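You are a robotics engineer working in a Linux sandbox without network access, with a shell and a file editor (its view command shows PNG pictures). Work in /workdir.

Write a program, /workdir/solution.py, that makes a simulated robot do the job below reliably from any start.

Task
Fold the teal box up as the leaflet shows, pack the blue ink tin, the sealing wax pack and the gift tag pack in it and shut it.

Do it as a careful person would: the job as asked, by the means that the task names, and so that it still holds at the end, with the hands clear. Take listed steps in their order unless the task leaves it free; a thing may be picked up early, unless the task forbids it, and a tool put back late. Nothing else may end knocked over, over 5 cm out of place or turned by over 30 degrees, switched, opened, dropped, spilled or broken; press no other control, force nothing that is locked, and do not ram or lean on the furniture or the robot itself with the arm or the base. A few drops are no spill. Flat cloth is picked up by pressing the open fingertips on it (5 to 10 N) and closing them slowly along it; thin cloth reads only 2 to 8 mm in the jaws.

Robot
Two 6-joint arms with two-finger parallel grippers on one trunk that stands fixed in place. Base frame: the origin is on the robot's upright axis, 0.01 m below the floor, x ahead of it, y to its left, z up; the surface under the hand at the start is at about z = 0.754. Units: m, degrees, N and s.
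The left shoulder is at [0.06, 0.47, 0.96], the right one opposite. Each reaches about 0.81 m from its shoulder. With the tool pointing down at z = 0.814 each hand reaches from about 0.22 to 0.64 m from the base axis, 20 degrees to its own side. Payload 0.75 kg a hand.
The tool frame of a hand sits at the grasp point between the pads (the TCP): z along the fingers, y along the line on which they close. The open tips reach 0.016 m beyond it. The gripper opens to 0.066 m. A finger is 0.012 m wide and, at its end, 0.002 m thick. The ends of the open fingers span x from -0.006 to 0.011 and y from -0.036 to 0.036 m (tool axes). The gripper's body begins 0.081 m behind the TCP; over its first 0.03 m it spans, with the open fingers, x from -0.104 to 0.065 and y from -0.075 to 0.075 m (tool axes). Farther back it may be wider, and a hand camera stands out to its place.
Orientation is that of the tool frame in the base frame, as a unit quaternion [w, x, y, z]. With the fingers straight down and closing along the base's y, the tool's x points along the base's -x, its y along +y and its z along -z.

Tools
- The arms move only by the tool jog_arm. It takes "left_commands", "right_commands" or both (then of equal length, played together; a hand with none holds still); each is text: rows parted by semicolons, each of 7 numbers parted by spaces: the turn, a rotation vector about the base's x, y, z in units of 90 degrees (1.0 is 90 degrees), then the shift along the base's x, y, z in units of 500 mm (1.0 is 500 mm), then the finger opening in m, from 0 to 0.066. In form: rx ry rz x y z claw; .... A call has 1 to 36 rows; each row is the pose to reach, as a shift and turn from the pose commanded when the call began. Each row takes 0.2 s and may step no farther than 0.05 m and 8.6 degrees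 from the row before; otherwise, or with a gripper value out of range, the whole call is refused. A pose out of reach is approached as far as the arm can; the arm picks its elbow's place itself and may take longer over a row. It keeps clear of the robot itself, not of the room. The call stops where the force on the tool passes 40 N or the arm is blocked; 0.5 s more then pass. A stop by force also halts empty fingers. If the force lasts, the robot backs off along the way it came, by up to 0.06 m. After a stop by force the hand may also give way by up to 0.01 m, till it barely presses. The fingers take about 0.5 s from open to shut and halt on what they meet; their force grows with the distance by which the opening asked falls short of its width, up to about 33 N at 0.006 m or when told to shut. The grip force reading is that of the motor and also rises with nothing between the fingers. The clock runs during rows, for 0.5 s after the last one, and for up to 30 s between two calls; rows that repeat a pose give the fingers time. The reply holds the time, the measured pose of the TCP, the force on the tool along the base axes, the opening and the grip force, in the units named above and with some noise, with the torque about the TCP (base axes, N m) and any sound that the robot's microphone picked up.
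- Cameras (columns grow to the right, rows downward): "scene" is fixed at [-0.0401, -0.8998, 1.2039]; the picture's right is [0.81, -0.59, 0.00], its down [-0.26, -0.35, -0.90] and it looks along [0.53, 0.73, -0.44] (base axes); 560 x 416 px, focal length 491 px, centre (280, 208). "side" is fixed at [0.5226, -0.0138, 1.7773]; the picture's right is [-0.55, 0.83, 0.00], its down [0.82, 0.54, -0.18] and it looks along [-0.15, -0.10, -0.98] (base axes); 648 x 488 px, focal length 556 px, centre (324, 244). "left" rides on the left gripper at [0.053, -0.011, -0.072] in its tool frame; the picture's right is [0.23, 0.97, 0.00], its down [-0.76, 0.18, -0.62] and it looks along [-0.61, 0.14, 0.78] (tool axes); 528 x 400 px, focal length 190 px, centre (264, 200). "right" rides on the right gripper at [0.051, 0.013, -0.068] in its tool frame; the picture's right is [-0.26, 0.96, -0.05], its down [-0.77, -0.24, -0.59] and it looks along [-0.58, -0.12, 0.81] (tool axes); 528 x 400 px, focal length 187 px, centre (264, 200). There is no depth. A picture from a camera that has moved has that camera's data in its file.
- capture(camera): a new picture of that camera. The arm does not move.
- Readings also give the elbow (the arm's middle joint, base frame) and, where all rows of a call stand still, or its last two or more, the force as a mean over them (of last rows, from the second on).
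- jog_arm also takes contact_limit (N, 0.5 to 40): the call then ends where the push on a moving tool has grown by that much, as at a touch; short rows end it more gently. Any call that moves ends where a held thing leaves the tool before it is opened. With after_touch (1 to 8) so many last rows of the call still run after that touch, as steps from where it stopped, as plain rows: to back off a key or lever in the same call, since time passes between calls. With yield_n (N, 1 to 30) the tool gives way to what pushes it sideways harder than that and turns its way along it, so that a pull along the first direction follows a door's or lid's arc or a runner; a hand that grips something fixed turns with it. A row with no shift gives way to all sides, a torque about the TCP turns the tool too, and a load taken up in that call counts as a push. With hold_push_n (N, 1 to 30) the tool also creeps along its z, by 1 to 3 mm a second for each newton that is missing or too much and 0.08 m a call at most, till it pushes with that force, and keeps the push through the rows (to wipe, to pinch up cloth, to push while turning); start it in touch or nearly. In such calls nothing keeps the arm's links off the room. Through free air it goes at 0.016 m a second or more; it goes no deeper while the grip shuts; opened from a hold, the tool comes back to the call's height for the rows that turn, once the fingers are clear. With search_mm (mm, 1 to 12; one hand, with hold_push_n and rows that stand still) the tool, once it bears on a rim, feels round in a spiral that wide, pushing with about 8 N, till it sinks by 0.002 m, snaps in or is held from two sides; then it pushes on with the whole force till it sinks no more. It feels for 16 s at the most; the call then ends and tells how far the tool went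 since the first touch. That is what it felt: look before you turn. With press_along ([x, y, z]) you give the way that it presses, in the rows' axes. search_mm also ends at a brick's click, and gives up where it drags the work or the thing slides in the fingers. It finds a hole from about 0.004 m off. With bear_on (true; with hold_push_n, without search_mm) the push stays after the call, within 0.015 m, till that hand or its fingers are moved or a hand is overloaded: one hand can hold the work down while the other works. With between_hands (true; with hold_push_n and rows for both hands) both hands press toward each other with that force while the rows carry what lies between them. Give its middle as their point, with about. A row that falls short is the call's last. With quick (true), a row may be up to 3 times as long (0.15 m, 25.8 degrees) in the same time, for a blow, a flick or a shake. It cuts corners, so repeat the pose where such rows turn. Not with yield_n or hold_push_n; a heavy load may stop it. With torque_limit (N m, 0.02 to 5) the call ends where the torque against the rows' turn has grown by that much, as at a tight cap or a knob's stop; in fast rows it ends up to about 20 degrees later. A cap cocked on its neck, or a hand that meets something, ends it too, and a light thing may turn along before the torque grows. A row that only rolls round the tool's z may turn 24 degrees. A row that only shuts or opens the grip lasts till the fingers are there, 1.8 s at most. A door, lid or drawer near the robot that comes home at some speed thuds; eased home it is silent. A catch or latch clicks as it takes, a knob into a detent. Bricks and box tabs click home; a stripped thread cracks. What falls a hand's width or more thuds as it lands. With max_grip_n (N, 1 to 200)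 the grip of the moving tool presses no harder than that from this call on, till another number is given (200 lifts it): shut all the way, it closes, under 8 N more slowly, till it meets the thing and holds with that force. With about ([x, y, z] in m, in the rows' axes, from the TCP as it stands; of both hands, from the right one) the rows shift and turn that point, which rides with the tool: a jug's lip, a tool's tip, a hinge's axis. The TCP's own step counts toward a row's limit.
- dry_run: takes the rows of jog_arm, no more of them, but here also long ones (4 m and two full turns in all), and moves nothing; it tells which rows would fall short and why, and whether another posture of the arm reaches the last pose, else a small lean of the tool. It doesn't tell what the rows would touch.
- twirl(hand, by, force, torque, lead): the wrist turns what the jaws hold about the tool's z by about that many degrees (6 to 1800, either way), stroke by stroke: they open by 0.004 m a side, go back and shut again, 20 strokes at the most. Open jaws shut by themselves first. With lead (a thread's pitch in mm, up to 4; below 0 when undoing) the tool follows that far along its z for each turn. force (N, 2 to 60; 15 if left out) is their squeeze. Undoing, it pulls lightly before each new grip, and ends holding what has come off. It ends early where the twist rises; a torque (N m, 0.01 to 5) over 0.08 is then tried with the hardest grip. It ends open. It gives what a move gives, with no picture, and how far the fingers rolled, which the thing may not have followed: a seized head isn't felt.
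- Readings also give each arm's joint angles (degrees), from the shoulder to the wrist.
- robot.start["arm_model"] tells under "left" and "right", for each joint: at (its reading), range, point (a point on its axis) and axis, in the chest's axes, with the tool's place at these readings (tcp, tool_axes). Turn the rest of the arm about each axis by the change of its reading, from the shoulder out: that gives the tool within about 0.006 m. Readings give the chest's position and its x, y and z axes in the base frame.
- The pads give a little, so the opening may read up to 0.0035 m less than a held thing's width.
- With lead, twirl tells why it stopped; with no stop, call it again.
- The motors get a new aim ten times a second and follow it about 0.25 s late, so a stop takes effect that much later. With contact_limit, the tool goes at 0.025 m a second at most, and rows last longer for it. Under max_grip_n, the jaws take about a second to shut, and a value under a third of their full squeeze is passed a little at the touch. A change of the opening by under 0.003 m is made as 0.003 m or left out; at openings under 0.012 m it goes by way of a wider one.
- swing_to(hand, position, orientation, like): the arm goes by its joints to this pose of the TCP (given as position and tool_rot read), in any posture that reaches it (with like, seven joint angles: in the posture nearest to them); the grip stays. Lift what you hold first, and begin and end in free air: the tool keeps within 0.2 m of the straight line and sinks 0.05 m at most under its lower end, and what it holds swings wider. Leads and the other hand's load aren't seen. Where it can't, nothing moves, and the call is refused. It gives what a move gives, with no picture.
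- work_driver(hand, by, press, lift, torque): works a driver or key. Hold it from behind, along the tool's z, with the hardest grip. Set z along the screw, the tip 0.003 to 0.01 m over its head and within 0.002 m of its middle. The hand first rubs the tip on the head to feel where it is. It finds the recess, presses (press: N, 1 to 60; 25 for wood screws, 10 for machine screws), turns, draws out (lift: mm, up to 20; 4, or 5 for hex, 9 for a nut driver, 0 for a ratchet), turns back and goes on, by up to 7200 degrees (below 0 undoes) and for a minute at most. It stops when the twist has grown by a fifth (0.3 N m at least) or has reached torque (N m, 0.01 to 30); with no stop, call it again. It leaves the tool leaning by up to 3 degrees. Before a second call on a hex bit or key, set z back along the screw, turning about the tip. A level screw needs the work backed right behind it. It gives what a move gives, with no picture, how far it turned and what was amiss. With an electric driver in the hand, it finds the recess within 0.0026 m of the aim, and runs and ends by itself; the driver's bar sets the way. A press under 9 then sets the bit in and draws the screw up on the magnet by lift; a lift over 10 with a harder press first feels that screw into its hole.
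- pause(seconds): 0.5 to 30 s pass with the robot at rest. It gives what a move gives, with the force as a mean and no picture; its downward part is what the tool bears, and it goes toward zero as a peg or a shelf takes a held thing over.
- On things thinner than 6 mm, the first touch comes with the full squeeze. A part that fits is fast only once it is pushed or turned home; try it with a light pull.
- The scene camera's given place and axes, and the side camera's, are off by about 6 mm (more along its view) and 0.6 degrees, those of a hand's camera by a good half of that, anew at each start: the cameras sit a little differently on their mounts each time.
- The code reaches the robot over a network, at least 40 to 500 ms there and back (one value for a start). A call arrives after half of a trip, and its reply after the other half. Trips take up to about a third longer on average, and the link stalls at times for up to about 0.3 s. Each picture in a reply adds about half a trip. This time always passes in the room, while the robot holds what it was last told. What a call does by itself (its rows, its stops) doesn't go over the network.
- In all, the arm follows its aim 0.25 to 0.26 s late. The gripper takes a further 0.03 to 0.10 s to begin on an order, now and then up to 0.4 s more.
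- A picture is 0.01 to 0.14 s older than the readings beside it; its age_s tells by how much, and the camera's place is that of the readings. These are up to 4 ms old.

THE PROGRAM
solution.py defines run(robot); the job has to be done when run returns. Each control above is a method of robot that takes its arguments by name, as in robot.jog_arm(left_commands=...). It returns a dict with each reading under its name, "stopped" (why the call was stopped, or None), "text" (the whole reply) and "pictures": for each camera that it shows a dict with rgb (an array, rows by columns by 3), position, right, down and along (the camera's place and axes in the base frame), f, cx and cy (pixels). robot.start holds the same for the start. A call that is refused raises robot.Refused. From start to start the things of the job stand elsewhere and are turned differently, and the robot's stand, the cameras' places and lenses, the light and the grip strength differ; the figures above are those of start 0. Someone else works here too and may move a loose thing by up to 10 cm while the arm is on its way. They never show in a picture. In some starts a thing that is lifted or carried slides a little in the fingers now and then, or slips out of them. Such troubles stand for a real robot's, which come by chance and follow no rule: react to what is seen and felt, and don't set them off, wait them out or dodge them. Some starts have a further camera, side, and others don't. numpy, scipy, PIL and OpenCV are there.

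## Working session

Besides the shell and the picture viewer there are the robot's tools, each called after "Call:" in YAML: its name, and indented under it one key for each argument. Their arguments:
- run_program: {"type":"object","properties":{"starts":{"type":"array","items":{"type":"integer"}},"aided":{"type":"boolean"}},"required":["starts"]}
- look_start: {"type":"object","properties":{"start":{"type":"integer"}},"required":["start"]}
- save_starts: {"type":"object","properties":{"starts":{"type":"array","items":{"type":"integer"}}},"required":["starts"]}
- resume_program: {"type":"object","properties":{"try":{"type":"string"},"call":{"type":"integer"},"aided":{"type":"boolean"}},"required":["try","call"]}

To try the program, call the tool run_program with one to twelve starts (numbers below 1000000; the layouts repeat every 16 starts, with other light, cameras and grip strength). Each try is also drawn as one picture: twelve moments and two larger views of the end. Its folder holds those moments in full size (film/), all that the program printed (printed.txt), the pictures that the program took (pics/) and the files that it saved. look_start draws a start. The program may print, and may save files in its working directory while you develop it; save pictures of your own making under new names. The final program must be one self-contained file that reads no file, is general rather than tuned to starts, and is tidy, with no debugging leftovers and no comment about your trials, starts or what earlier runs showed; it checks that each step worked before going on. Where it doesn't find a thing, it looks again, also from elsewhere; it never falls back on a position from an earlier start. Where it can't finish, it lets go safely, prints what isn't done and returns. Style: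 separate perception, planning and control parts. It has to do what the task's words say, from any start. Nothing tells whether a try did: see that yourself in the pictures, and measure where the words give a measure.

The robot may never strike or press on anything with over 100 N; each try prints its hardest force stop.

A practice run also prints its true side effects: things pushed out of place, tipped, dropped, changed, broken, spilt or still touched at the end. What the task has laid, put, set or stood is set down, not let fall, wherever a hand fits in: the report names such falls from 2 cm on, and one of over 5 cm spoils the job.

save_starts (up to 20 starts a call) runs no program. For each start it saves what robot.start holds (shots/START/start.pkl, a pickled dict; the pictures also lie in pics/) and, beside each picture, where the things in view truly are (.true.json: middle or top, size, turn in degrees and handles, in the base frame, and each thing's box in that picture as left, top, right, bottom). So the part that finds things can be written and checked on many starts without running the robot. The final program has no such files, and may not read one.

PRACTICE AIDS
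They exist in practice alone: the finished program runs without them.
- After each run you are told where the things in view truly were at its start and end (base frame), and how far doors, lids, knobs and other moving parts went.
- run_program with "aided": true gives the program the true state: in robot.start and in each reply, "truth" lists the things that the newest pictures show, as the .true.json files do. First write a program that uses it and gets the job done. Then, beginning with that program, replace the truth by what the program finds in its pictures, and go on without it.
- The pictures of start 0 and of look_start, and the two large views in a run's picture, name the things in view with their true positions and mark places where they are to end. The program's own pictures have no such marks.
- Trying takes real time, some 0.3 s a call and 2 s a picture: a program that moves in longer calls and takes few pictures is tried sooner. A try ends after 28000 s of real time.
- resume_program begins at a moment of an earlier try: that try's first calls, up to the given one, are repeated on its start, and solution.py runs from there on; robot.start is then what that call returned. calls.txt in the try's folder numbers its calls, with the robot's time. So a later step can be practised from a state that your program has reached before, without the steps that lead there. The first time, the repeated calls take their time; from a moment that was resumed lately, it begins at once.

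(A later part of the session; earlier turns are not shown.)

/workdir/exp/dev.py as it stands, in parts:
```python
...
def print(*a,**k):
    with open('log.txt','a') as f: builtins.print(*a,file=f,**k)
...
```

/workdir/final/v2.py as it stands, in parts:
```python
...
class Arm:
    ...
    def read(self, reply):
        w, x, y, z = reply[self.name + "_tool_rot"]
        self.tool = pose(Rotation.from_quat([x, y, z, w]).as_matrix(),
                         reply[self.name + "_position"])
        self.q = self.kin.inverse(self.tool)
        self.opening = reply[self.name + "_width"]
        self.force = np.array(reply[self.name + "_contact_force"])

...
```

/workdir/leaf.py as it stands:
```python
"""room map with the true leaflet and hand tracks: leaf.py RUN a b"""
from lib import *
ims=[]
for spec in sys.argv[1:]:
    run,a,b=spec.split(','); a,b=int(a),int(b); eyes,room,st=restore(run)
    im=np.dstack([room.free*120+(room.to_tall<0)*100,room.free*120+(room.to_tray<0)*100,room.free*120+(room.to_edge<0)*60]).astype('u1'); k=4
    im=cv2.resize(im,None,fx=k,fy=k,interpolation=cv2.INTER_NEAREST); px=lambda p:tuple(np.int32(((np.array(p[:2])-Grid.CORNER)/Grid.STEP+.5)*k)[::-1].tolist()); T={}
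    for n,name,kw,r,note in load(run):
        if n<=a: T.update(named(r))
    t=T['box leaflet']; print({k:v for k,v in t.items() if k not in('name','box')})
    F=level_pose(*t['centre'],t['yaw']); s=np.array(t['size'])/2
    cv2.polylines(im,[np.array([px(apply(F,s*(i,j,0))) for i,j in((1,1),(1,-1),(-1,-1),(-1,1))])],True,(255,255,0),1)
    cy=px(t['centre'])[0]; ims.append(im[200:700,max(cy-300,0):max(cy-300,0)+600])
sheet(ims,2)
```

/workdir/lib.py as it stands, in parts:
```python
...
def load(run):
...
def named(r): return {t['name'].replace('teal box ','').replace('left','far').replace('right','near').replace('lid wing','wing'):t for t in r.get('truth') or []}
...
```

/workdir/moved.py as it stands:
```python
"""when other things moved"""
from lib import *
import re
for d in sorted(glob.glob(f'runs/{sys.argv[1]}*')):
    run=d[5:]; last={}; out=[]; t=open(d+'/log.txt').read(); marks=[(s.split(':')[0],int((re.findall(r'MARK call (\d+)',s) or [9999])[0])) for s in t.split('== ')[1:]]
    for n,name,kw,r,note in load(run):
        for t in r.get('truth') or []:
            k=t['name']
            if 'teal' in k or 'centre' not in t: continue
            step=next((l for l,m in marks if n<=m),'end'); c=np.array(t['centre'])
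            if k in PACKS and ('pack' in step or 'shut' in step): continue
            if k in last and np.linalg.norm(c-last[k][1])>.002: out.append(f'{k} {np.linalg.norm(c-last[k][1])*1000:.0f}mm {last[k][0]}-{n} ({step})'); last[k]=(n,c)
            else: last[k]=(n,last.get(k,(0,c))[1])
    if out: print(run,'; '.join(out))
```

Call:
run_program:
  starts: [98,99,102,104,106,108,123,110]
  aided: true

```text
start 98: the program ran to its end; ended at 1701 s after 747 calls; force stops 0; side effects: none; picture: runs/086_start98/film.png
truly, at the start (base frame, m): teal box middle [0.352, -0.146, 0.738], turned -175.0 degrees; blue ink tin middle [0.332, 0.157, 0.75], turned 83.0 degrees; teal box inside top [0.352, -0.147, 0.74], turned -175.0 degrees; sealing wax pack middle [0.401, 0.175, 0.75], turned -64.0 degrees; gift tag pack middle [0.463, 0.219, 0.749], turned 37.0 degrees; teal box back wall middle [0.362, -0.254, 0.738], turned to -0.0 degrees (shut 90.0, open 0.0); teal box left side middle [0.472, -0.135, 0.738], turned to 0.0 degrees (shut 90.0, open 0.0); teal box left back ear middle [0.482, -0.242, 0.738], turned to 0.0 degrees (shut 90.0, open 0.0); teal box front wall middle [0.342, -0.038, 0.738], turned to -0.0 degrees (shut 90.0, open 0.0); teal box right side middle [0.232, -0.156, 0.738], turned to 0.0 degrees (shut 90.0, open 0.0); teal box right back ear middle [0.242, -0.264, 0.738], turned to 0.0 degrees (shut 90.0, open 0.0); teal box left front ear middle [0.462, -0.028, 0.738], turned to -0.0 degrees (shut 90.0, open 0.0); teal box lid middle [0.371, -0.356, 0.738], turned to 0.0 degrees (shut 90.0, open 0.0); teal box wall top middle [0.34, -0.008, 0.738], turned to -0.0 degrees (shut 90.0, open 0.0); box leaflet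 middle [0.64, -0.241, 0.869], turned -102.0 degrees; teal box left lid wing middle [0.481, -0.35, 0.738], turned to 0.0 degrees (shut 90.0, open 0.0)
truly, at the end (base frame, m): teal box middle [0.353, -0.036, 0.738], turned -171.0 degrees; blue ink tin middle [0.313, -0.028, 0.749], turned -81.0 degrees; teal box inside top [0.353, -0.038, 0.74], turned -171.0 degrees; sealing wax pack middle [0.369, -0.085, 0.749], turned 10.0 degrees; gift tag pack middle [0.384, -0.012, 0.748], turned -80.0 degrees; picking tray middle [0.401, 0.184, 0.742], turned -70.0 degrees; teal box right back ear middle [0.302, -0.124, 0.765], turned to 89.5 degrees (shut 90.0, open 0.0); teal box back wall middle [0.366, -0.117, 0.765], turned to 88.5 degrees (shut 90.0, open 0.0); teal box left back ear middle [0.43, -0.102, 0.765], turned to 90.0 degrees (shut 90.0, open 0.0); box leaflet middle [0.648, -0.243, 0.869], turned -102.0 degrees; teal box lid middle [0.354, -0.042, 0.791], turned to 91.3 degrees (shut 90.0, open 0.0); teal box right lid wing middle [0.265, -0.053, 0.771], turned to 90.7 degrees (shut 90.0, open 0.0); teal box wall top middle [0.34, 0.042, 0.791], turned to 88.3 degrees (shut 90.0, open 0.0); teal box right side middle [0.26, -0.051, 0.765], turned to 89.2 degrees (shut 90.0, open 0.0); teal box front wall middle [0.339, 0.045, 0.765], turned to 89.5 degrees (shut 90.0, open 0.0); teal box left front ear middle [0.404, 0.052, 0.765], turned to 89.6 degrees (shut 90.0, open 0.0)
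truly, parts that move: teal box back wall turns from 90 (shut) to 0 (open) degrees: -0 at the start, -2 to 90.5 on the way, 88.5 at the end; teal box left side turns from 90 (shut) to 0 (open) degrees: 0 at the start, 0 to 145.7 on the way, 89.3 at the end; teal box left back ear turns from 90 (shut) to 0 (open) degrees: 0 at the start, -21.7 to 152.6 on the way, 90 at the end; teal box front wall turns from 90 (shut) to 0 (open) degrees: -0 at the start, -2.4 to 91 on the way, 89.5 at the end; teal box right side turns from 90 (shut) to 0 (open) degrees: 0 at the start, 0 to 140.6 on the way, 89.2 at the end; teal box right back ear turns from 90 (shut) to 0 (open) degrees: 0 at the start, -12.4 to 154.7 on the way, 89.5 at the end; teal box left front ear turns from 90 (shut) to 0 (open) degrees: -0 at the start, -21.5 to 141.4 on the way, 89.6 at the end; teal box lid turns from 90 (shut) to 0 (open) degrees: 0 at the start, -1.1 to 91.3 on the way, 91.3 at the end
shut the lid |  e 2 -1 2 w56 g0 F -1 -1 -3
  745 met 0.81 moved 1 4 0 err -2 -3 0.1 BW 89/88 lid 90/91 LF 90/88
MARK call 746 t 1696.9

start 99: the program ran to its end; ended at 1610 s after 744 calls; force stops 1, the hardest at 40 N; side effects: none; picture: runs/086_start99/film.png
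truly, at the start (base frame, m): teal box middle [0.402, -0.086, 0.737], turned -164.0 degrees; blue ink tin middle [0.257, 0.215, 0.749], turned -42.0 degrees; teal box inside top [0.403, -0.088, 0.738], turned -164.0 degrees; sealing wax pack middle [0.343, 0.232, 0.749], turned 142.0 degrees; gift tag pack middle [0.414, 0.247, 0.748], turned -34.0 degrees; teal box right side middle [0.286, -0.12, 0.737], turned to 0.0 degrees (shut 90.0, open 0.0); teal box right front ear middle [0.256, -0.017, 0.737], turned to -0.0 degrees (shut 90.0, open 0.0); teal box front wall middle [0.371, 0.018, 0.737], turned to -0.0 degrees (shut 90.0, open 0.0); teal box right back ear middle [0.317, -0.223, 0.737], turned to 0.0 degrees (shut 90.0, open 0.0); teal box back wall middle [0.433, -0.19, 0.737], turned to -0.0 degrees (shut 90.0, open 0.0); teal box wall top middle [0.363, 0.046, 0.737], turned to -0.0 degrees (shut 90.0, open 0.0); teal box inner wall middle [0.355, 0.075, 0.737], turned to -0.0 degrees (shut 90.0, open 0.0); picking tray middle [0.327, 0.241, 0.741], turned -86.0 degrees; teal box left side middle [0.518, -0.052, 0.737], turned to 0.0 degrees (shut 90.0, open 0.0); teal box left front ear middle [0.487, 0.051, 0.737], turned to -0.0 degrees (shut 90.0, open 0.0); teal box left back ear middle [0.548, -0.155, 0.737], turned to 0.0 degrees (shut 90.0, open 0.0)
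truly, at the end (base frame, m): teal box middle [0.397, -0.03, 0.737], turned -159.0 degrees; blue ink tin middle [0.356, -0.023, 0.748], turned 112.0 degrees; teal box inside top [0.397, -0.031, 0.738], turned -159.0 degrees; sealing wax pack middle [0.419, -0.076, 0.748], turned -159.0 degrees; gift tag pack middle [0.424, 0.001, 0.747], turned 111.0 degrees; picking tray middle [0.329, 0.243, 0.741], turned -86.0 degrees; teal box right back ear middle [0.364, -0.126, 0.763], turned to 89.5 degrees (shut 90.0, open 0.0); desk calendar middle [0.648, 0.422, 0.83], turned 118.0 degrees; teal box back wall middle [0.426, -0.107, 0.763], turned to 87.6 degrees (shut 90.0, open 0.0); teal box right lid wing middle [0.315, -0.065, 0.77], turned to 92.3 degrees (shut 90.0, open 0.0); teal box right side middle [0.309, -0.063, 0.763], turned to 89.7 degrees (shut 90.0, open 0.0); teal box wall top middle [0.369, 0.044, 0.79], turned to 87.2 degrees (shut 90.0, open 0.0); teal box left front ear middle [0.429, 0.067, 0.763], turned to 89.6 degrees (shut 90.0, open 0.0); teal box lid middle [0.399, -0.036, 0.79], turned to 92.1 degrees (shut 90.0, open 0.0); teal box front wall middle [0.367, 0.047, 0.763], turned to 89.5 degrees (shut 90.0, open 0.0); teal box inner wall middle [0.37, 0.04, 0.764], turned to 92.0 degrees (shut 90.0, open 0.0)
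truly, parts that move: teal box right side turns from 90 (shut) to 0 (open) degrees: 0 at the start, 0 to 143 on the way, 89.7 at the end; teal box right front ear turns from 90 (shut) to 0 (open) degrees: -0 at the start, -18.9 to 140.7 on the way, 89.6 at the end; teal box front wall turns from 90 (shut) to 0 (open) degrees: -0 at the start, -1.9 to 91 on the way, 89.5 at the end; teal box right back ear turns from 90 (shut) to 0 (open) degrees: 0 at the start, -18.9 to 153.8 on the way, 89.5 at the end; teal box back wall turns from 90 (shut) to 0 (open) degrees: -0 at the start, -3.9 to 90.5 on the way, 87.6 at the end; teal box wall top turns from 90 (shut) to 0 (open) degrees: -0 at the start, -0.1 to 94.8 on the way, 87.2 at the end; teal box inner wall turns from 90 (shut) to 0 (open) degrees: -0 at the start, -0 to 111.1 on the way, 92 at the end; teal box left side turns from 90 (shut) to 0 (open) degrees: 0 at the start, 0 to 144.3 on the way, 89.7 at the end
shut the lid | e 1 -1 2 w56 g0 F -1 -0 -4
  742 met 0.80 moved 1 4 0 err -0 -1 -0.1 BW 88/88 lid 92/92 LF 90/88
MARK call 743 t 1606.8

start 102: the program ran to its end; ended at 1539 s after 752 calls; force stops 2, the hardest at 40 N; side effects: none; picture: runs/086_start102/film.png
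truly, at the start (base frame, m): teal box middle [0.339, -0.087, 0.747], turned 179.0 degrees; blue ink tin middle [0.277, 0.371, 0.758], turned 64.0 degrees; teal box inside top [0.338, -0.089, 0.749], turned 179.0 degrees; sealing wax pack middle [0.282, 0.289, 0.76], turned -143.0 degrees; gift tag pack middle [0.306, 0.208, 0.758], turned -105.0 degrees; teal box front wall middle [0.34, 0.021, 0.747], turned to -0.0 degrees (shut 90.0, open 0.0); teal box wall top middle [0.341, 0.051, 0.747], turned to -0.0 degrees (shut 90.0, open 0.0); teal box left side middle [0.459, -0.089, 0.747], turned to 0.0 degrees (shut 90.0, open 0.0); teal box inner wall middle [0.341, 0.08, 0.747], turned to -0.0 degrees (shut 90.0, open 0.0); teal box left front ear middle [0.461, 0.019, 0.747], turned to -0.0 degrees (shut 90.0, open 0.0); teal box right side middle [0.218, -0.085, 0.747], turned to 0.0 degrees (shut 90.0, open 0.0); teal box back wall middle [0.337, -0.195, 0.747], turned to -0.0 degrees (shut 90.0, open 0.0); teal box right front ear middle [0.22, 0.022, 0.747], turned to -0.0 degrees (shut 90.0, open 0.0); teal box left back ear middle [0.457, -0.196, 0.747], turned to 0.0 degrees (shut 90.0, open 0.0); box leaflet middle [0.61, -0.037, 0.878], turned -98.0 degrees; teal box right back ear middle [0.216, -0.193, 0.747], turned to 0.0 degrees (shut 90.0, open 0.0)
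truly, at the end (base frame, m): teal box middle [0.335, -0.012, 0.747], turned -169.0 degrees; blue ink tin middle [0.295, -0.002, 0.757], turned 99.0 degrees; teal box inside top [0.335, -0.014, 0.749], turned -169.0 degrees; sealing wax pack middle [0.351, -0.059, 0.758], turned -168.0 degrees; gift tag pack middle [0.365, 0.011, 0.757], turned 100.0 degrees; picking tray middle [0.305, 0.283, 0.752], turned 2.0 degrees; teal box right back ear middle [0.286, -0.101, 0.774], turned to 89.5 degrees (shut 90.0, open 0.0); teal box wall top middle [0.32, 0.065, 0.801], turned to 83.3 degrees (shut 90.0, open 0.0); teal box back wall middle [0.35, -0.093, 0.774], turned to 87.6 degrees (shut 90.0, open 0.0); teal box left front ear middle [0.384, 0.077, 0.774], turned to 89.6 degrees (shut 90.0, open 0.0); teal box front wall middle [0.319, 0.068, 0.774], turned to 89.5 degrees (shut 90.0, open 0.0); teal box inner wall middle [0.321, 0.062, 0.775], turned to 95.9 degrees (shut 90.0, open 0.0); teal box lid flap middle [0.322, 0.057, 0.779], turned to 87.7 degrees (shut 90.0, open 0.0); teal box left back ear middle [0.413, -0.077, 0.774], turned to 89.5 degrees (shut 90.0, open 0.0); teal box right front ear middle [0.256, 0.053, 0.774], turned to 89.6 degrees (shut 90.0, open 0.0); teal box lid middle [0.336, -0.019, 0.801], turned to 92.0 degrees (shut 90.0, open 0.0)
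truly, parts that move: teal box front wall turns from 90 (shut) to 0 (open) degrees: -0 at the start, -3.4 to 91 on the way, 89.5 at the end; teal box wall top turns from 90 (shut) to 0 (open) degrees: -0 at the start, -0.1 to 96.2 on the way, 83.3 at the end; teal box left side turns from 90 (shut) to 0 (open) degrees: 0 at the start, 0 to 144.9 on the way, 89.5 at the end; teal box inner wall turns from 90 (shut) to 0 (open) degrees: -0 at the start, -0 to 110 on the way, 95.9 at the end; teal box left front ear turns from 90 (shut) to 0 (open) degrees: -0 at the start, -24 to 141.6 on the way, 89.6 at the end; teal box right side turns from 90 (shut) to 0 (open) degrees: 0 at the start, 0 to 139.7 on the way, 89.4 at the end; teal box back wall turns from 90 (shut) to 0 (open) degrees: -0 at the start, -1.7 to 90.5 on the way, 87.6 at the end; teal box right front ear turns from 90 (shut) to 0 (open) degrees: -0 at the start, -10.5 to 142.7 on the way, 89.6 at the end
shut the lid | e 1 -1 -0 w56 g0 F -1 -0 -5
  750 met 0.89 moved 0 3 -0 err -2 4 0.7 BW 89/88 lid 90/92 LF 90/88
MARK call 751 t 1535.8

start 104: the program ran to its end; ended at 1726 s after 701 calls; force stops 0; side effects: none; picture: runs/086_start104/film.png
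truly, at the start (base frame, m): teal box middle [0.396, -0.152, 0.744], turned -171.0 degrees; blue ink tin middle [0.536, 0.102, 0.756], turned 77.0 degrees; teal box inside top [0.397, -0.153, 0.746], turned -171.0 degrees; sealing wax pack middle [0.481, 0.188, 0.756], turned -142.0 degrees; gift tag pack middle [0.46, 0.256, 0.756], turned 52.0 degrees; teal box right side middle [0.277, -0.171, 0.744], turned to 0.0 degrees (shut 90.0, open 0.0); teal box right front ear middle [0.26, -0.065, 0.744], turned to -0.0 degrees (shut 90.0, open 0.0); teal box front wall middle [0.379, -0.045, 0.744], turned to -0.0 degrees (shut 90.0, open 0.0); teal box wall top middle [0.375, -0.015, 0.744], turned to -0.0 degrees (shut 90.0, open 0.0); teal box inner wall middle [0.37, 0.014, 0.744], turned to -0.0 degrees (shut 90.0, open 0.0); teal box right back ear middle [0.294, -0.277, 0.744], turned to 0.0 degrees (shut 90.0, open 0.0); teal box back wall middle [0.413, -0.259, 0.744], turned to -0.0 degrees (shut 90.0, open 0.0); teal box left side middle [0.516, -0.133, 0.744], turned to 0.0 degrees (shut 90.0, open 0.0); teal box left front ear middle [0.498, -0.026, 0.744], turned to -0.0 degrees (shut 90.0, open 0.0); teal box left back ear middle [0.532, -0.239, 0.744], turned to 0.0 degrees (shut 90.0, open 0.0); teal box lid middle [0.43, -0.36, 0.744], turned to 0.0 degrees (shut 90.0, open 0.0)
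truly, at the end (base frame, m): teal box middle [0.37, -0.033, 0.744], turned 165.0 degrees; blue ink tin middle [0.337, -0.008, 0.755], turned 73.0 degrees; teal box inside top [0.37, -0.035, 0.746], turned 165.0 degrees; sealing wax pack middle [0.368, -0.085, 0.755], turned -15.0 degrees; gift tag pack middle [0.409, -0.03, 0.755], turned 74.0 degrees; teal box back wall middle [0.349, -0.113, 0.771], turned to 87.8 degrees (shut 90.0, open 0.0); teal box left back ear middle [0.413, -0.126, 0.771], turned to 89.5 degrees (shut 90.0, open 0.0); teal box right back ear middle [0.287, -0.092, 0.771], turned to 90.0 degrees (shut 90.0, open 0.0); picking tray middle [0.485, 0.175, 0.749], turned 26.0 degrees; teal box right front ear middle [0.328, 0.059, 0.771], turned to 89.6 degrees (shut 90.0, open 0.0); teal box lid middle [0.368, -0.04, 0.798], turned to 92.0 degrees (shut 90.0, open 0.0); teal box wall top middle [0.391, 0.043, 0.798], turned to 86.5 degrees (shut 90.0, open 0.0); teal box front wall middle [0.391, 0.046, 0.771], turned to 89.5 degrees (shut 90.0, open 0.0); teal box left lid wing middle [0.455, -0.06, 0.777], turned to 93.6 degrees (shut 90.0, open 0.0); teal box inner wall middle [0.39, 0.039, 0.772], turned to 92.7 degrees (shut 90.0, open 0.0); teal box lid flap middle [0.388, 0.035, 0.776], turned to 87.8 degrees (shut 90.0, open 0.0)
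truly, parts that move: teal box right side turns from 90 (shut) to 0 (open) degrees: 0 at the start, 0 to 148.6 on the way, 89.6 at the end; teal box right front ear turns from 90 (shut) to 0 (open) degrees: -0 at the start, -36.9 to 142.6 on the way, 89.6 at the end; teal box front wall turns from 90 (shut) to 0 (open) degrees: -0 at the start, -2.5 to 90.5 on the way, 89.5 at the end; teal box wall top turns from 90 (shut) to 0 (open) degrees: -0 at the start, -0.1 to 97.4 on the way, 86.5 at the end; teal box inner wall turns from 90 (shut) to 0 (open) degrees: -0 at the start, -0 to 108.8 on the way, 92.7 at the end; teal box right back ear turns from 90 (shut) to 0 (open) degrees: 0 at the start, -36.9 to 153.4 on the way, 90 at the end; teal box back wall turns from 90 (shut) to 0 (open) degrees: -0 at the start, -1.7 to 90.5 on the way, 87.8 at the end; teal box left side turns from 90 (shut) to 0 (open) degrees: 0 at the start, 0 to 141.7 on the way, 89.3 at the end
shut the lid | r e 0 1 1 w58 g0 F -0 -1 -4
  699 met 0.85 moved -4 4 0 err 1 1 -0.3 BW 89/88 lid 90/92 LF 90/88
MARK call 700 t 1721.9

start 106: the program ran to its end; ended at 1704 s after 775 calls; force stops 1, the hardest at 40 N; side effects: none; picture: runs/086_start106/film.png
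truly, at the start (base frame, m): teal box middle [0.377, -0.246, 0.746], turned 176.0 degrees; blue ink tin middle [0.42, 0.008, 0.757], turned -63.0 degrees; teal box inside top [0.377, -0.248, 0.748], turned 176.0 degrees; sealing wax pack middle [0.436, 0.101, 0.757], turned -63.0 degrees; gift tag pack middle [0.483, 0.195, 0.758], turned 155.0 degrees; teal box front wall middle [0.385, -0.138, 0.746], turned to -0.0 degrees (shut 90.0, open 0.0); teal box right side middle [0.257, -0.238, 0.746], turned to 0.0 degrees (shut 90.0, open 0.0); teal box wall top middle [0.387, -0.109, 0.746], turned to -0.0 degrees (shut 90.0, open 0.0); teal box right front ear middle [0.265, -0.13, 0.746], turned to -0.0 degrees (shut 90.0, open 0.0); teal box inner wall middle [0.389, -0.079, 0.746], turned to -0.0 degrees (shut 90.0, open 0.0); teal box back wall middle [0.369, -0.354, 0.746], turned to -0.0 degrees (shut 90.0, open 0.0); teal box left side middle [0.498, -0.255, 0.746], turned to 0.0 degrees (shut 90.0, open 0.0); teal box left front ear middle [0.505, -0.148, 0.746], turned to -0.0 degrees (shut 90.0, open 0.0); teal box right back ear middle [0.249, -0.345, 0.746], turned to 0.0 degrees (shut 90.0, open 0.0); teal box left back ear middle [0.49, -0.362, 0.746], turned to 0.0 degrees (shut 90.0, open 0.0); picking tray middle [0.449, 0.101, 0.751], turned -27.0 degrees
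truly, at the end (base frame, m): teal box middle [0.327, -0.111, 0.746], turned 169.0 degrees; blue ink tin middle [0.298, -0.087, 0.757], turned -101.0 degrees; teal box inside top [0.327, -0.113, 0.748], turned 169.0 degrees; sealing wax pack middle [0.324, -0.165, 0.756], turned -12.0 degrees; gift tag pack middle [0.362, -0.104, 0.758], turned 78.0 degrees; teal box back wall middle [0.311, -0.192, 0.773], turned to 88.1 degrees (shut 90.0, open 0.0); teal box left back ear middle [0.375, -0.201, 0.773], turned to 89.7 degrees (shut 90.0, open 0.0); teal box right back ear middle [0.248, -0.175, 0.773], turned to 89.7 degrees (shut 90.0, open 0.0); teal box lid middle [0.326, -0.118, 0.799], turned to 92.3 degrees (shut 90.0, open 0.0); teal box left lid wing middle [0.413, -0.132, 0.778], turned to 94.3 degrees (shut 90.0, open 0.0); teal box left side middle [0.42, -0.13, 0.773], turned to 89.3 degrees (shut 90.0, open 0.0); teal box right lid wing middle [0.24, -0.097, 0.778], turned to 92.6 degrees (shut 90.0, open 0.0); teal box right side middle [0.235, -0.092, 0.773], turned to 89.3 degrees (shut 90.0, open 0.0); box leaflet middle [0.678, -0.344, 0.878], turned -91.0 degrees; teal box wall top middle [0.343, -0.034, 0.8], turned to 81.6 degrees (shut 90.0, open 0.0); picking tray middle [0.452, 0.1, 0.751], turned -27.0 degrees
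truly, parts that move: teal box front wall turns from 90 (shut) to 0 (open) degrees: -0 at the start, -1.5 to 91 on the way, 89.5 at the end; teal box right side turns from 90 (shut) to 0 (open) degrees: 0 at the start, 0 to 142.5 on the way, 89.3 at the end; teal box wall top turns from 90 (shut) to 0 (open) degrees: -0 at the start, -0.6 to 90.5 on the way, 81.6 at the end; teal box right front ear turns from 90 (shut) to 0 (open) degrees: -0 at the start, -17.6 to 142.2 on the way, 89.6 at the end; teal box inner wall turns from 90 (shut) to 0 (open) degrees: -0 at the start, -0.3 to 111.1 on the way, 97.5 at the end; teal box back wall turns from 90 (shut) to 0 (open) degrees: -0 at the start, -1.7 to 90.5 on the way, 88.1 at the end; teal box left side turns from 90 (shut) to 0 (open) degrees: 0 at the start, 0 to 143.7 on the way, 89.3 at the end; teal box left front ear turns from 90 (shut) to 0 (open) degrees: -0 at the start, -16.5 to 141.6 on the way, 89.6 at the end
shut the lid | 1 2 -5
  773 met 0.84 moved -3 5 -1 err -2 -1 -0.5 WT 90/82 IW 90/98 BW 92/88 lid 88/92 LF 90/88
MARK call 774 t 1700.9

start 108: the program ran to its end; ended at 1554 s after 769 calls; force stops 0; side effects: none; picture: runs/086_start108/film.png
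truly, at the start (base frame, m): teal box middle [0.487, -0.076, 0.744], turned -171.0 degrees; blue ink tin middle [0.481, 0.382, 0.756], turned -6.0 degrees; teal box inside top [0.488, -0.078, 0.746], turned -171.0 degrees; sealing wax pack middle [0.515, 0.318, 0.755], turned -175.0 degrees; gift tag pack middle [0.491, 0.237, 0.755], turned 157.0 degrees; teal box right front ear middle [0.351, 0.011, 0.744], turned to -0.0 degrees (shut 90.0, open 0.0); teal box right side middle [0.368, -0.095, 0.744], turned to 0.0 degrees (shut 90.0, open 0.0); picking tray middle [0.501, 0.322, 0.749], turned -176.0 degrees; teal box right back ear middle [0.385, -0.202, 0.744], turned to 0.0 degrees (shut 90.0, open 0.0); teal box inner wall middle [0.461, 0.089, 0.744], turned to -0.0 degrees (shut 90.0, open 0.0); teal box front wall middle [0.47, 0.031, 0.744], turned to -0.0 degrees (shut 90.0, open 0.0); teal box wall top middle [0.465, 0.06, 0.744], turned to -0.0 degrees (shut 90.0, open 0.0); teal box back wall middle [0.505, -0.183, 0.744], turned to -0.0 degrees (shut 90.0, open 0.0); teal box right lid wing middle [0.413, -0.306, 0.744], turned to 0.0 degrees (shut 90.0, open 0.0); teal box left front ear middle [0.589, 0.049, 0.744], turned to -0.0 degrees (shut 90.0, open 0.0); teal box left side middle [0.606, -0.057, 0.744], turned to 0.0 degrees (shut 90.0, open 0.0)
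truly, at the end (base frame, m): teal box middle [0.424, -0.002, 0.744], turned -166.0 degrees; blue ink tin middle [0.385, 0.005, 0.755], turned 103.0 degrees; teal box inside top [0.424, -0.004, 0.746], turned -166.0 degrees; sealing wax pack middle [0.445, -0.053, 0.754], turned 15.0 degrees; gift tag pack middle [0.451, 0.023, 0.754], turned -76.0 degrees; picking tray middle [0.501, 0.32, 0.749], turned -176.0 degrees; teal box wall top middle [0.405, 0.074, 0.798], turned to 84.9 degrees (shut 90.0, open 0.0); teal box right back ear middle [0.38, -0.094, 0.771], turned to 89.5 degrees (shut 90.0, open 0.0); teal box front wall middle [0.404, 0.077, 0.771], turned to 89.5 degrees (shut 90.0, open 0.0); teal box right front ear middle [0.342, 0.059, 0.771], turned to 89.6 degrees (shut 90.0, open 0.0); teal box inner wall middle [0.406, 0.071, 0.772], turned to 94.3 degrees (shut 90.0, open 0.0); teal box lid flap middle [0.407, 0.066, 0.776], turned to 87.6 degrees (shut 90.0, open 0.0); teal box left front ear middle [0.468, 0.09, 0.771], turned to 89.6 degrees (shut 90.0, open 0.0); teal box back wall middle [0.444, -0.082, 0.771], turned to 87.6 degrees (shut 90.0, open 0.0); teal box right lid wing middle [0.339, -0.027, 0.777], turned to 93.9 degrees (shut 90.0, open 0.0)
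truly, parts that move: teal box right front ear turns from 90 (shut) to 0 (open) degrees: -0 at the start, -27.2 to 141.4 on the way, 89.6 at the end; teal box right side turns from 90 (shut) to 0 (open) degrees: 0 at the start, 0 to 145 on the way, 89.6 at the end; teal box right back ear turns from 90 (shut) to 0 (open) degrees: 0 at the start, -27.2 to 153.5 on the way, 89.5 at the end; teal box inner wall turns from 90 (shut) to 0 (open) degrees: -0 at the start, -0 to 109.8 on the way, 94.3 at the end; teal box front wall turns from 90 (shut) to 0 (open) degrees: -0 at the start, -1.9 to 90.5 on the way, 89.5 at the end; teal box wall top turns from 90 (shut) to 0 (open) degrees: -0 at the start, -0.2 to 97.5 on the way, 84.9 at the end; teal box back wall turns from 90 (shut) to 0 (open) degrees: -0 at the start, -3.3 to 90.5 on the way, 87.6 at the end; teal box right lid wing turns from 90 (shut) to 0 (open) degrees: 0 at the start, 0 to 157.5 on the way, 93.9 at the end
shut the lid |  e 0 -1 1 w58 g0 F -1 -0 -3
  767 met 0.85 moved 0 4 -1 err -3 5 0.2 BW 88/88 lid 92/92 LF 90/88
MARK call 768 t 1550.7

start 123: the program ran to its end; ended at 1791 s after 848 calls; force stops 2, the hardest at 40 N; side effects: none; picture: runs/086_start123/film.png
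truly, at the start (base frame, m): teal box middle [0.323, -0.219, 0.74], turned -178.0 degrees; blue ink tin middle [0.389, 0.219, 0.752], turned -14.0 degrees; teal box inside top [0.323, -0.221, 0.742], turned -178.0 degrees; sealing wax pack middle [0.378, 0.134, 0.752], turned 149.0 degrees; gift tag pack middle [0.356, 0.044, 0.752], turned 42.0 degrees; box leaflet middle [0.573, -0.361, 0.872], turned -87.0 degrees; teal box left back ear middle [0.447, -0.323, 0.74], turned to 0.0 degrees (shut 90.0, open 0.0); teal box left lid wing middle [0.44, -0.43, 0.74], turned to 0.0 degrees (shut 90.0, open 0.0); teal box left side middle [0.444, -0.216, 0.74], turned to 0.0 degrees (shut 90.0, open 0.0); teal box back wall middle [0.326, -0.328, 0.74], turned to -0.0 degrees (shut 90.0, open 0.0); teal box lid middle [0.33, -0.431, 0.74], turned to 0.0 degrees (shut 90.0, open 0.0); picking tray middle [0.378, 0.134, 0.745], turned 179.0 degrees; teal box inner wall middle [0.318, -0.052, 0.74], turned to -0.0 degrees (shut 90.0, open 0.0); teal box left front ear middle [0.44, -0.108, 0.74], turned to -0.0 degrees (shut 90.0, open 0.0); teal box wall top middle [0.318, -0.081, 0.74], turned to -0.0 degrees (shut 90.0, open 0.0); teal box lid flap middle [0.333, -0.529, 0.74], turned to 0.0 degrees (shut 90.0, open 0.0)
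truly, at the end (base frame, m): teal box middle [0.273, -0.099, 0.74], turned 180.0 degrees; blue ink tin middle [0.238, -0.077, 0.751], turned 90.0 degrees; teal box inside top [0.273, -0.101, 0.742], turned 180.0 degrees; sealing wax pack middle [0.278, -0.145, 0.751], turned -179.0 degrees; gift tag pack middle [0.307, -0.077, 0.751], turned 90.0 degrees; teal box back wall middle [0.273, -0.182, 0.767], turned to 87.6 degrees (shut 90.0, open 0.0); teal box left back ear middle [0.337, -0.178, 0.767], turned to 89.5 degrees (shut 90.0, open 0.0); teal box right back ear middle [0.208, -0.177, 0.767], turned to 89.5 degrees (shut 90.0, open 0.0); box leaflet middle [0.608, -0.363, 0.872], turned -88.0 degrees; teal box lid middle [0.273, -0.106, 0.794], turned to 92.2 degrees (shut 90.0, open 0.0); teal box left lid wing middle [0.361, -0.103, 0.773], turned to 93.6 degrees (shut 90.0, open 0.0); picking tray middle [0.378, 0.134, 0.745], turned 179.0 degrees; teal box left side middle [0.367, -0.099, 0.767], turned to 89.5 degrees (shut 90.0, open 0.0); teal box right lid wing middle [0.184, -0.102, 0.773], turned to 91.8 degrees (shut 90.0, open 0.0); teal box right side middle [0.179, -0.099, 0.767], turned to 89.4 degrees (shut 90.0, open 0.0); teal box wall top middle [0.273, -0.021, 0.794], turned to 84.1 degrees (shut 90.0, open 0.0)
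truly, parts that move: teal box left back ear turns from 90 (shut) to 0 (open) degrees: 0 at the start, -22.5 to 151.2 on the way, 89.5 at the end; teal box left lid wing turns from 90 (shut) to 0 (open) degrees: 0 at the start, 0 to 158.5 on the way, 93.6 at the end; teal box left side turns from 90 (shut) to 0 (open) degrees: 0 at the start, 0 to 144.4 on the way, 89.5 at the end; teal box back wall turns from 90 (shut) to 0 (open) degrees: -0 at the start, -1.7 to 90.5 on the way, 87.6 at the end; teal box lid turns from 90 (shut) to 0 (open) degrees: 0 at the start, -0.9 to 92.3 on the way, 92.2 at the end; teal box inner wall turns from 90 (shut) to 0 (open) degrees: -0 at the start, -0 to 109.9 on the way, 95.2 at the end; teal box left front ear turns from 90 (shut) to 0 (open) degrees: -0 at the start, -22.6 to 141.9 on the way, 89.6 at the end; teal box wall top turns from 90 (shut) to 0 (open) degrees: -0 at the start, -0.1 to 97.5 on the way, 84.1 at the end
shut the lid | -3 -2 -0 w31 g0 F -0 -1 -4
  846 met 0.81 moved 0 0 -0 err -3 2 -0.1 BW 88/88 lid 88/92 LF 90/87
MARK call 847 t 1787.9

start 110: the program ran to its end; ended at 1385 s after 720 calls; force stops 1, the hardest at 40 N; side effects: none; picture: runs/086_start110/film.png
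truly, at the start (base frame, m): teal box middle [0.393, -0.114, 0.753], turned 177.0 degrees; blue ink tin middle [0.44, 0.197, 0.765], turned 164.0 degrees; teal box inside top [0.393, -0.116, 0.755], turned 177.0 degrees; sealing wax pack middle [0.513, 0.197, 0.765], turned -92.0 degrees; gift tag pack middle [0.596, 0.165, 0.764], turned -107.0 degrees; teal box right side middle [0.272, -0.108, 0.753], turned to 0.0 degrees (shut 90.0, open 0.0); teal box front wall middle [0.398, -0.006, 0.753], turned to -0.0 degrees (shut 90.0, open 0.0); teal box right front ear middle [0.277, -0.001, 0.753], turned to -0.0 degrees (shut 90.0, open 0.0); teal box back wall middle [0.388, -0.222, 0.753], turned to -0.0 degrees (shut 90.0, open 0.0); teal box right back ear middle [0.267, -0.216, 0.753], turned to 0.0 degrees (shut 90.0, open 0.0); teal box inner wall middle [0.4, 0.054, 0.753], turned to -0.0 degrees (shut 90.0, open 0.0); picking tray middle [0.517, 0.175, 0.758], turned -106.0 degrees; teal box wall top middle [0.399, 0.024, 0.753], turned to -0.0 degrees (shut 90.0, open 0.0); teal box left side middle [0.513, -0.119, 0.753], turned to 0.0 degrees (shut 90.0, open 0.0); teal box left front ear middle [0.518, -0.012, 0.753], turned to -0.0 degrees (shut 90.0, open 0.0); teal box left back ear middle [0.508, -0.227, 0.753], turned to 0.0 degrees (shut 90.0, open 0.0)
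truly, at the end (base frame, m): teal box middle [0.386, -0.037, 0.753], turned -170.0 degrees; blue ink tin middle [0.347, -0.017, 0.764], turned -80.0 degrees; teal box inside top [0.386, -0.039, 0.755], turned -170.0 degrees; sealing wax pack middle [0.399, -0.085, 0.764], turned 9.0 degrees; gift tag pack middle [0.415, -0.015, 0.763], turned -81.0 degrees; teal box right back ear middle [0.335, -0.125, 0.78], turned to 89.4 degrees (shut 90.0, open 0.0); teal box back wall middle [0.4, -0.118, 0.78], turned to 87.6 degrees (shut 90.0, open 0.0); box leaflet middle [0.64, -0.278, 0.884], turned -94.0 degrees; teal box left back ear middle [0.463, -0.103, 0.78], turned to 89.5 degrees (shut 90.0, open 0.0); teal box right lid wing middle [0.299, -0.055, 0.786], turned to 94.0 degrees (shut 90.0, open 0.0); picking tray middle [0.521, 0.173, 0.758], turned -106.0 degrees; teal box right side middle [0.293, -0.053, 0.78], turned to 89.2 degrees (shut 90.0, open 0.0); teal box lid middle [0.387, -0.044, 0.807], turned to 91.9 degrees (shut 90.0, open 0.0); teal box wall top middle [0.372, 0.04, 0.807], turned to 83.9 degrees (shut 90.0, open 0.0); teal box front wall middle [0.372, 0.044, 0.78], turned to 89.5 degrees (shut 90.0, open 0.0); teal box right front ear middle [0.308, 0.029, 0.78], turned to 89.6 degrees (shut 90.0, open 0.0)
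truly, parts that move: teal box right side turns from 90 (shut) to 0 (open) degrees: 0 at the start, 0 to 144.2 on the way, 89.2 at the end; teal box front wall turns from 90 (shut) to 0 (open) degrees: -0 at the start, -2.7 to 90.9 on the way, 89.5 at the end; teal box right front ear turns from 90 (shut) to 0 (open) degrees: -0 at the start, -22.3 to 141.3 on the way, 89.6 at the end; teal box back wall turns from 90 (shut) to 0 (open) degrees: -0 at the start, -2.1 to 90.5 on the way, 87.6 at the end; teal box right back ear turns from 90 (shut) to 0 (open) degrees: 0 at the start, -22.2 to 154.3 on the way, 89.4 at the end; teal box inner wall turns from 90 (shut) to 0 (open) degrees: -0 at the start, -0 to 110.1 on the way, 95.3 at the end; teal box wall top turns from 90 (shut) to 0 (open) degrees: -0 at the start, -0.1 to 90.7 on the way, 83.9 at the end; teal box left side turns from 90 (shut) to 0 (open) degrees: 0 at the start, 0 to 143.3 on the way, 89.4 at the end
shut the lid | r e 1 1 1 w55 g0 F 0 1 -3
  718 met 0.82 moved -0 4 -0 err 5 -1 -0.2 BW 89/88 lid 91/92 LF 90/88
MARK call 719 t 1380.7
```

```bash
cd /workdir && cp final/v2.py solution.py; ./sum 086; python3 - <<'E'
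import glob,re
for d in sorted(glob.glob('/workdir/runs/086_*')):
    t=open(d+'/log.txt').read()
    for s in t.split('== ')[1:]:
        for m in re.findall(r'! (\d+) stopped in row (\d+) \((\w+) hand\): the force.*? at (\d+)',s): print(d[-12:],s.split(':')[0],m)
E
./py moved.py 086 | sed 's/; [a-z ]*\(tin\|pack\) [0-9]*mm [0-9-]* (end)//g'
```

```text
086_start98 fb:0|s:11+1s L-20 !2|fbe:1+1s|nbe:1|ffe:1+1s|nfe:1+1s|sfw:1+1s|lfw:1+1s !1|bw:1|lw:11+2s !2|lf:4+2s !1|sboif:1+1s|pbit:1|pswp:1+1s|pgtp:1|sl:1 L6 => ok 1696.9
086_start99 fb:0|s:12+4s L-43 !3|fbe:1|nbe:1|ffe:1+1s|nfe:1+1s|sfw:1|lfw:1+1s|bw:1|lw:11+1s L6 !4|lf:5 !1|sboif:1|pbit:1|pswp:1|pgtp:1|sl:1 L6 => ok 1606.8
086_start102 fb:0|s:11+4s L-25|fbe:1|nbe:1|ffe:1+1s|nfe:1|sfw:1+1s|lfw:1+1s|bw:1|lw:12+4s !3|lf:4+1s !1|sboif:1|pbit:1|pswp:1|pgtp:1|sl:1 L6 => ok 1535.8
086_start104 fb:0|s:12+1s !4|fbe:1|nbe:1|ffe:1+1s|nfe:1|sfw:1|lfw:1+1s !1|bw:1|lw:10+2s L6 !1|lf:3+1s|sboif:1|pbit:1|pswp:1+1s|pgtp:1|sl:1+1s L6 => ok 1721.9
086_start106 fb:0|s:11+2s L-4 !2|fbe:1+1s|nbe:1|ffe:1|nfe:1+1s L0|sfw:1+1s|lfw:1+1s|bw:1|lw:11+3s !1|lf:4+2s !1|sboif:1|pbit:1+1s|pswp:1+1s L7|pgtp:1+1s|sl:1+1s L5 => ok 1700.9
086_start108 fb:0|s:10+5s L-67 !2|fbe:1|nbe:1+1s|ffe:1+1s|nfe:1+1s|sfw:1+1s|lfw:1+1s L6|bw:1|lw:10+3s L6 !1|lf:4|sboif:1+1s|pbit:1+1s|pswp:1+1s|pgtp:1|sl:1+1s L6 => ok 1550.7
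086_start110 fb:0|s:10+3s L5 !2|fbe:1|nbe:1+1s|ffe:1+1s|nfe:1+1s|sfw:1|lfw:1+1s !1|bw:1|lw:11+3s|lf:4|sboif:1|pbit:1|pswp:1|pgtp:1|sl:1+1s L7 => ok 1380.7
086_start123 fb:0|s:12+7s L-39 !1|fbe:1|nbe:1|ffe:1|nfe:1+1s L0|sfw:1|lfw:1+1s !1|bw:1|lw:12+4s L6 !1|lf:4+1s|sboif:1|pbit:1+1s|pswp:1+1s|pgtp:1|sl:5 L6 => ok 1787.9
086_start102 fold the lid's wings ('506', '4', 'right', '40')
086_start102 fold the lid's wings ('519', '12', 'right', '40')
086_start110 fold the sides up ('86', '12', 'right', '40')
086_start123 fold the sides up ('68', '12', 'right', '40')
086_start123 fold the lid's wings ('470', '5', 'right', '40')
/086_start99 fold the sides up ('95', '12', 'right', '40')
086_start102 box leaflet 14mm 107-143 (fold the sides up); box leaflet 2mm 162-199 (fold the far back ear in); box leaflet 4mm 533-559 (fold the lid's wings)
086_start104 blue ink tin 227mm 562-701 (end)
086_start106 box leaflet 7mm 108-157 (fold the sides up); box leaflet 3mm 538-540 (fold the lid's wings); picking tray 2mm 632-633 (pack the blue ink tin); picking tray 2mm 633-634 (pack the blue ink tin); picking tray 2mm 705-706 (pack the gift tag pack); picking tray 2mm 744-775 (end)
086_start108 picking tray 2mm 701-702 (pack the gift tag pack)
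086_start110 box leaflet 3mm 51-81 (fold the sides up); box leaflet 2mm 521-525 (fold the lid's wings); picking tray 4mm 651-652 (pack the gift tag pack)
086_start123 box leaflet 4mm 53-54 (fold the sides up); box leaflet 2mm 119-120 (fold the sides up); box leaflet 12mm 141-166 (fold the sides up); box leaflet 2mm 172-184 (fold the sides up); box leaflet 16mm 523-575 (fold the lid's wings)
086_start98 box leaflet 4mm 157-165 (fold the sides up); box leaflet 3mm 166-173 (fold the sides up)
086_start99 box leaflet 2mm 82-111 (fold the sides up); picking tray 3mm 686-687 (pack the gift tag pack)
```

```bash
cd /workdir && sed -n "/== fold the sides up/,/MARK/p;/== fold the lid's wings/,/MARK/p" runs/086_start123/log.txt | sed 's/ WT [0-9/]*//; s/ IW [0-9/]*//; s/ err [-0-9. ]*/ /; s/ BACK//; s/glimpse.*//' | awk '/^ \[|^==/{printf "%s",$0; next}{print}' | cut -c1-150; ./py - <<'E'
from lib import *
last=None
for n,name,kw,r,note in load('086_start123'):
    T=named(r)
    if 'box leaflet' in T:
        c=np.array(T['box leaflet']['centre'])*1000
        if last is None or np.abs(c-last[1]).max()>1.5: print(last and last[0],'->',n,name,c,T['box leaflet']['yaw'], T['box leaflet']['size'] if last is None else ''); last=[n,c]
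        last[0]=n
E
./py leaf.py 086_start123,50,60 2>&1 | tail -1 | cut -c1-300
```

```text
== fold the sides up:  [r10 5] [r17 -39] [r10 5]  53   62 met 0.81 moved 1 -1 -0 FS 9/9
 [r10 5]  64    ! 68 stopped in row 12 (right hand): the force on the tool passed its limit at 40 N 
  77 met 0.72 moved -10 -1 -0 FS 16/16
 [r10 13]  79   88 met 0.69 moved -9 0 -0 FS 27/27
 [r10 25]  90   97 met 0.71 moved -15 -2 0 FS 36/35
 [r10 24]  99   106 met 0.72 moved -6 0 0 FS 58/56
 [r10 19]  108   116 met 0.76 moved -6 -0 -0 FS 85/86 FBE -1/-8
 [r19 -2 -> 360 -220 -15] [r12 25]  118   125 met 0.62 moved -1 2 1 FBE -1/-8
 [r19 -2 -> 360 -220 -15] [r12 25]  127   134 met 0.63 moved -1 1 1 FBE -1/-8
 [r19 -2 -> 360 -220 -15] [r12 25]  136   143 met 0.63 moved 0 1 1 FBE -1/-8
 [r19 -3]  145   154 met 0.69 moved 10 3 -0 FBE -1/-8 NS 9/13
 [r15 1]  156   165 met 0.68 moved 7 2 1 FBE -1/-8 NS 23/26
 [r19 2 -> 360 -220 -15] [r12 11]  167   174 met 0.70 moved 4 -0 -0 FBE -1/-8
 [r19 9]  176   183 met 0.69 moved 13 0 -1 FBE -1/-8 NS 36/38
 [r19 5 -> 355 -220 -15] [r12 14]  185   192 met 0.71 moved 4 0 -1 FBE -1/-8
 [r19 11]  194   201 met 0.66 moved 12 -1 -1 FBE -1/-8 NS 54/54
 [r19 9 -> 360 -220 -10] [r12 18]  203   210 met 0.69 moved 3 1 -1 FBE -1/-8
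 [r19 13]  212   219 met 0.69 moved 21 -3 -3 FBE -1/-8 NS 64/63
 [r11 12 -> 355 -220 -10] [r12 8]  221   228 met 0.78 moved 3 2 -0 FBE -1/-8
 [r11 15]  230   238 met 0.78 moved 9 -1 -0 NS 86/84
MARK call 239 t 449.1
== fold the lid's wings:  [r8 6]  443   452 met 0.69 moved -1 -0 -0 fwing 7/8
 [r8 6]  454   463 met 0.78 moved -9 2 -2 fwing 16/16
 [r8 6]  465    ! 470 stopped in row 5 (right hand): the force on the tool passed its limit at 40 N 
  479 met 0.77 moved -13 0 0 fwing 27/25
 [r6 16 -> 375 -120 -15] [r10 25]  481   488 met 0.72 moved 0 1 0
 [r6 16]  490   497 met 0.76 moved -9 0 -0 fwing 50/50
 [r6 16]  499   506 met 0.75 moved -7 6 -4 fwing 63/62
 [r6 20]  508   516 met 0.71 moved -3 -1 -1 fwing 95/94
 [r7 10 -> 365 -340 5] [r8 18]  518   525 met 0.74 moved -0 -1 -1
 [r7 8]  527   536 met 0.81 moved -1 3 1 nwing 10/13
 [r6 13]  538   547 met 0.84 moved 9 0 0 nwing 21/24
 [r6 6]  549   556 met 0.84 moved 17 2 1 nwing 32/34
 [r6 23 -> 345 -380 10] [r15 21]  558   565 met 0.86 moved 2 2 0
 [r6 25]  567   574 met 0.82 moved 5 3 2 nwing 54/54
 [r6 24 -> 340 -380 10] [r8 17]  576   583 met 0.75 moved -0 0 -0
 [r7 22]  585   592 met 0.69 moved 11 1 3 nwing 61/60
 [r7 10]  594   602 met 0.77 moved 3 -1 1 nwing 93/92
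MARK call 603 t 1243.3
None -> 0 start [ 573. -361.  872.] -87.0 [0.42, 0.193, 0.265]
53 -> 54 jog_arm [ 577. -361.  872.] -88.0 
119 -> 120 jog_arm [ 579. -362.  872.] -89.0 
141 -> 166 jog_arm [ 590. -366.  872.] -91.0 
172 -> 184 jog_arm [ 592. -367.  872.] -92.0 
523 -> 575 jog_arm [ 608. -363.  872.] -88.0 
{'centre': [0.573, -0.361, 0.872], 'size': [0.42, 0.193, 0.265], 'yaw': -87.0, 'tilt': 0, 'foot_top_z': [0.739, 1.004]}
```

View /workdir/tmp/m.png

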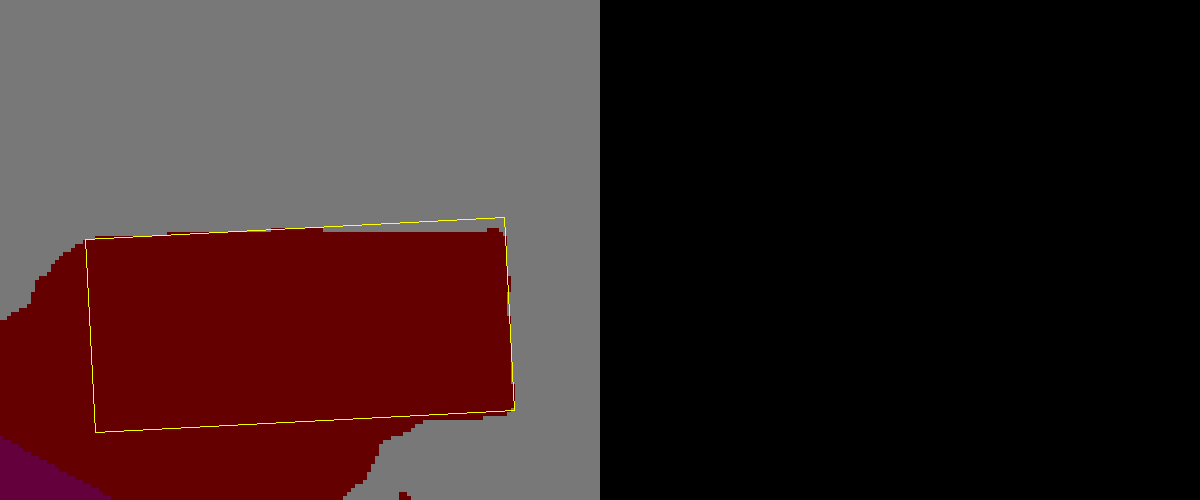

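```bash
cd /workdir && ./py - <<'E'
from lib import *
import re,os
for d in sorted(glob.glob('/workdir/runs/0[678]*')):
    if not os.path.exists(d+'/log.txt'): continue
    t=open(d+'/log.txt').read(); ev=[]
    for s in t.split('== ')[1:]:
        if s.startswith('pack'): ev+=[(s.split(':')[0][9:],int(m)) for m in re.findall(r'! (\d+) stopped.*left the tool',s)]
    if ev:
        L={n:(kw,r) for n,name,kw,r,note in load(d.split('/')[-1]) if name=='jog_arm'}
        for nm,n in ev:
            kw,r=L[n]; h='left' if 'left_commands' in kw else 'right'; p=L[max(k for k in L if k<n)][1]
            print(d[-12:],nm,n,((np.array(r[h+'_position'])-p[h+'_position'])*1000).round(), 'FAILED' if 'FAILED' in t else '')
E
ls shots | tr '\n' ' '; cat lf2.py | head -20
```

```text
/074_start24 sealing wax pack 602 [-12. -87.  17.] FAILED
/074_start29 blue ink tin 592 [ 0. -0. 34.] 
/076_start35 blue ink tin 619 [  9. -25.  10.] FAILED
/076_start35 blue ink tin 640 [ 27. -76.   9.] FAILED
/076_start44 sealing wax pack 692 [ 1. -1. 31.] 
/080_start59 sealing wax pack 657 [ 1. -1. 32.] 
/083_start85 sealing wax pack 664 [-2.  1. 31.] 
084_start100 blue ink tin 568 [ 2. -0.  4.] 
/084_start87 sealing wax pack 686 [ -48. -182.   34.] 
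/084_start87 gift tag pack 759 [ 1. -0.  1.] 
0 1 10 1007 11 12 13 14 15 16 17 2 23 29 3 4 5 55555 6 7 75 8 9 """who is nearest to the true leaflet's foot line when it moves: lf2.py PREFIX"""
from lib import *
for d in sorted(glob.glob(f'runs/{sys.argv[1]}*')):
    run=d[5:]; last=first=None; ang={}; B=None
    try: eyes,room,st=restore(run)
    except Exception: continue
    for n,name,kw,r,note in load(run):
        T=named(r); ang.update({k:t['now'] for k,t in T.items() if k in PANELS}); F=true_frame(T,room.z); B=B if F is None else F
        if name=='track': E=note[4]
        if 'box leaflet' not in T: continue
        t=T['box leaflet']; L=level_pose(*t['centre'][:2],room.z,t['yaw']); first=L if first is None else first
        if last is not None and gap(L,last[1])[0]>.0025:
            box=Box(B,ang); P=apply(inverse(L),box.points); ok=np.abs(P[:,0])<.21; k=np.where(ok,P[:,1],-9).argmax()
            s='%s %d-%d moved %.0f (total %.0f) card gap %.0f (%s z%.0f at x%.0f) map says %.0f'%(run,last[0],n,gap(L,last[1])[0]*1000,gap(L,first)[0]*1000,(-t['size'][1]/2-P[k,1])*1000,NAMES[SHEET.panel[k]],P[k,2]*1000,P[k,0]*1000,room.to_tall[Grid.cells(box.points[k])]*1000)
            foot=apply(first,np.array([(x,-t['size'][1]/2,0) for x in (-.2,-.1,0,.1,.2)]))
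            print(s,'| foot in map',(room.to_tall[Grid.cells(foot)]*1000).round())
        last=n,L
```

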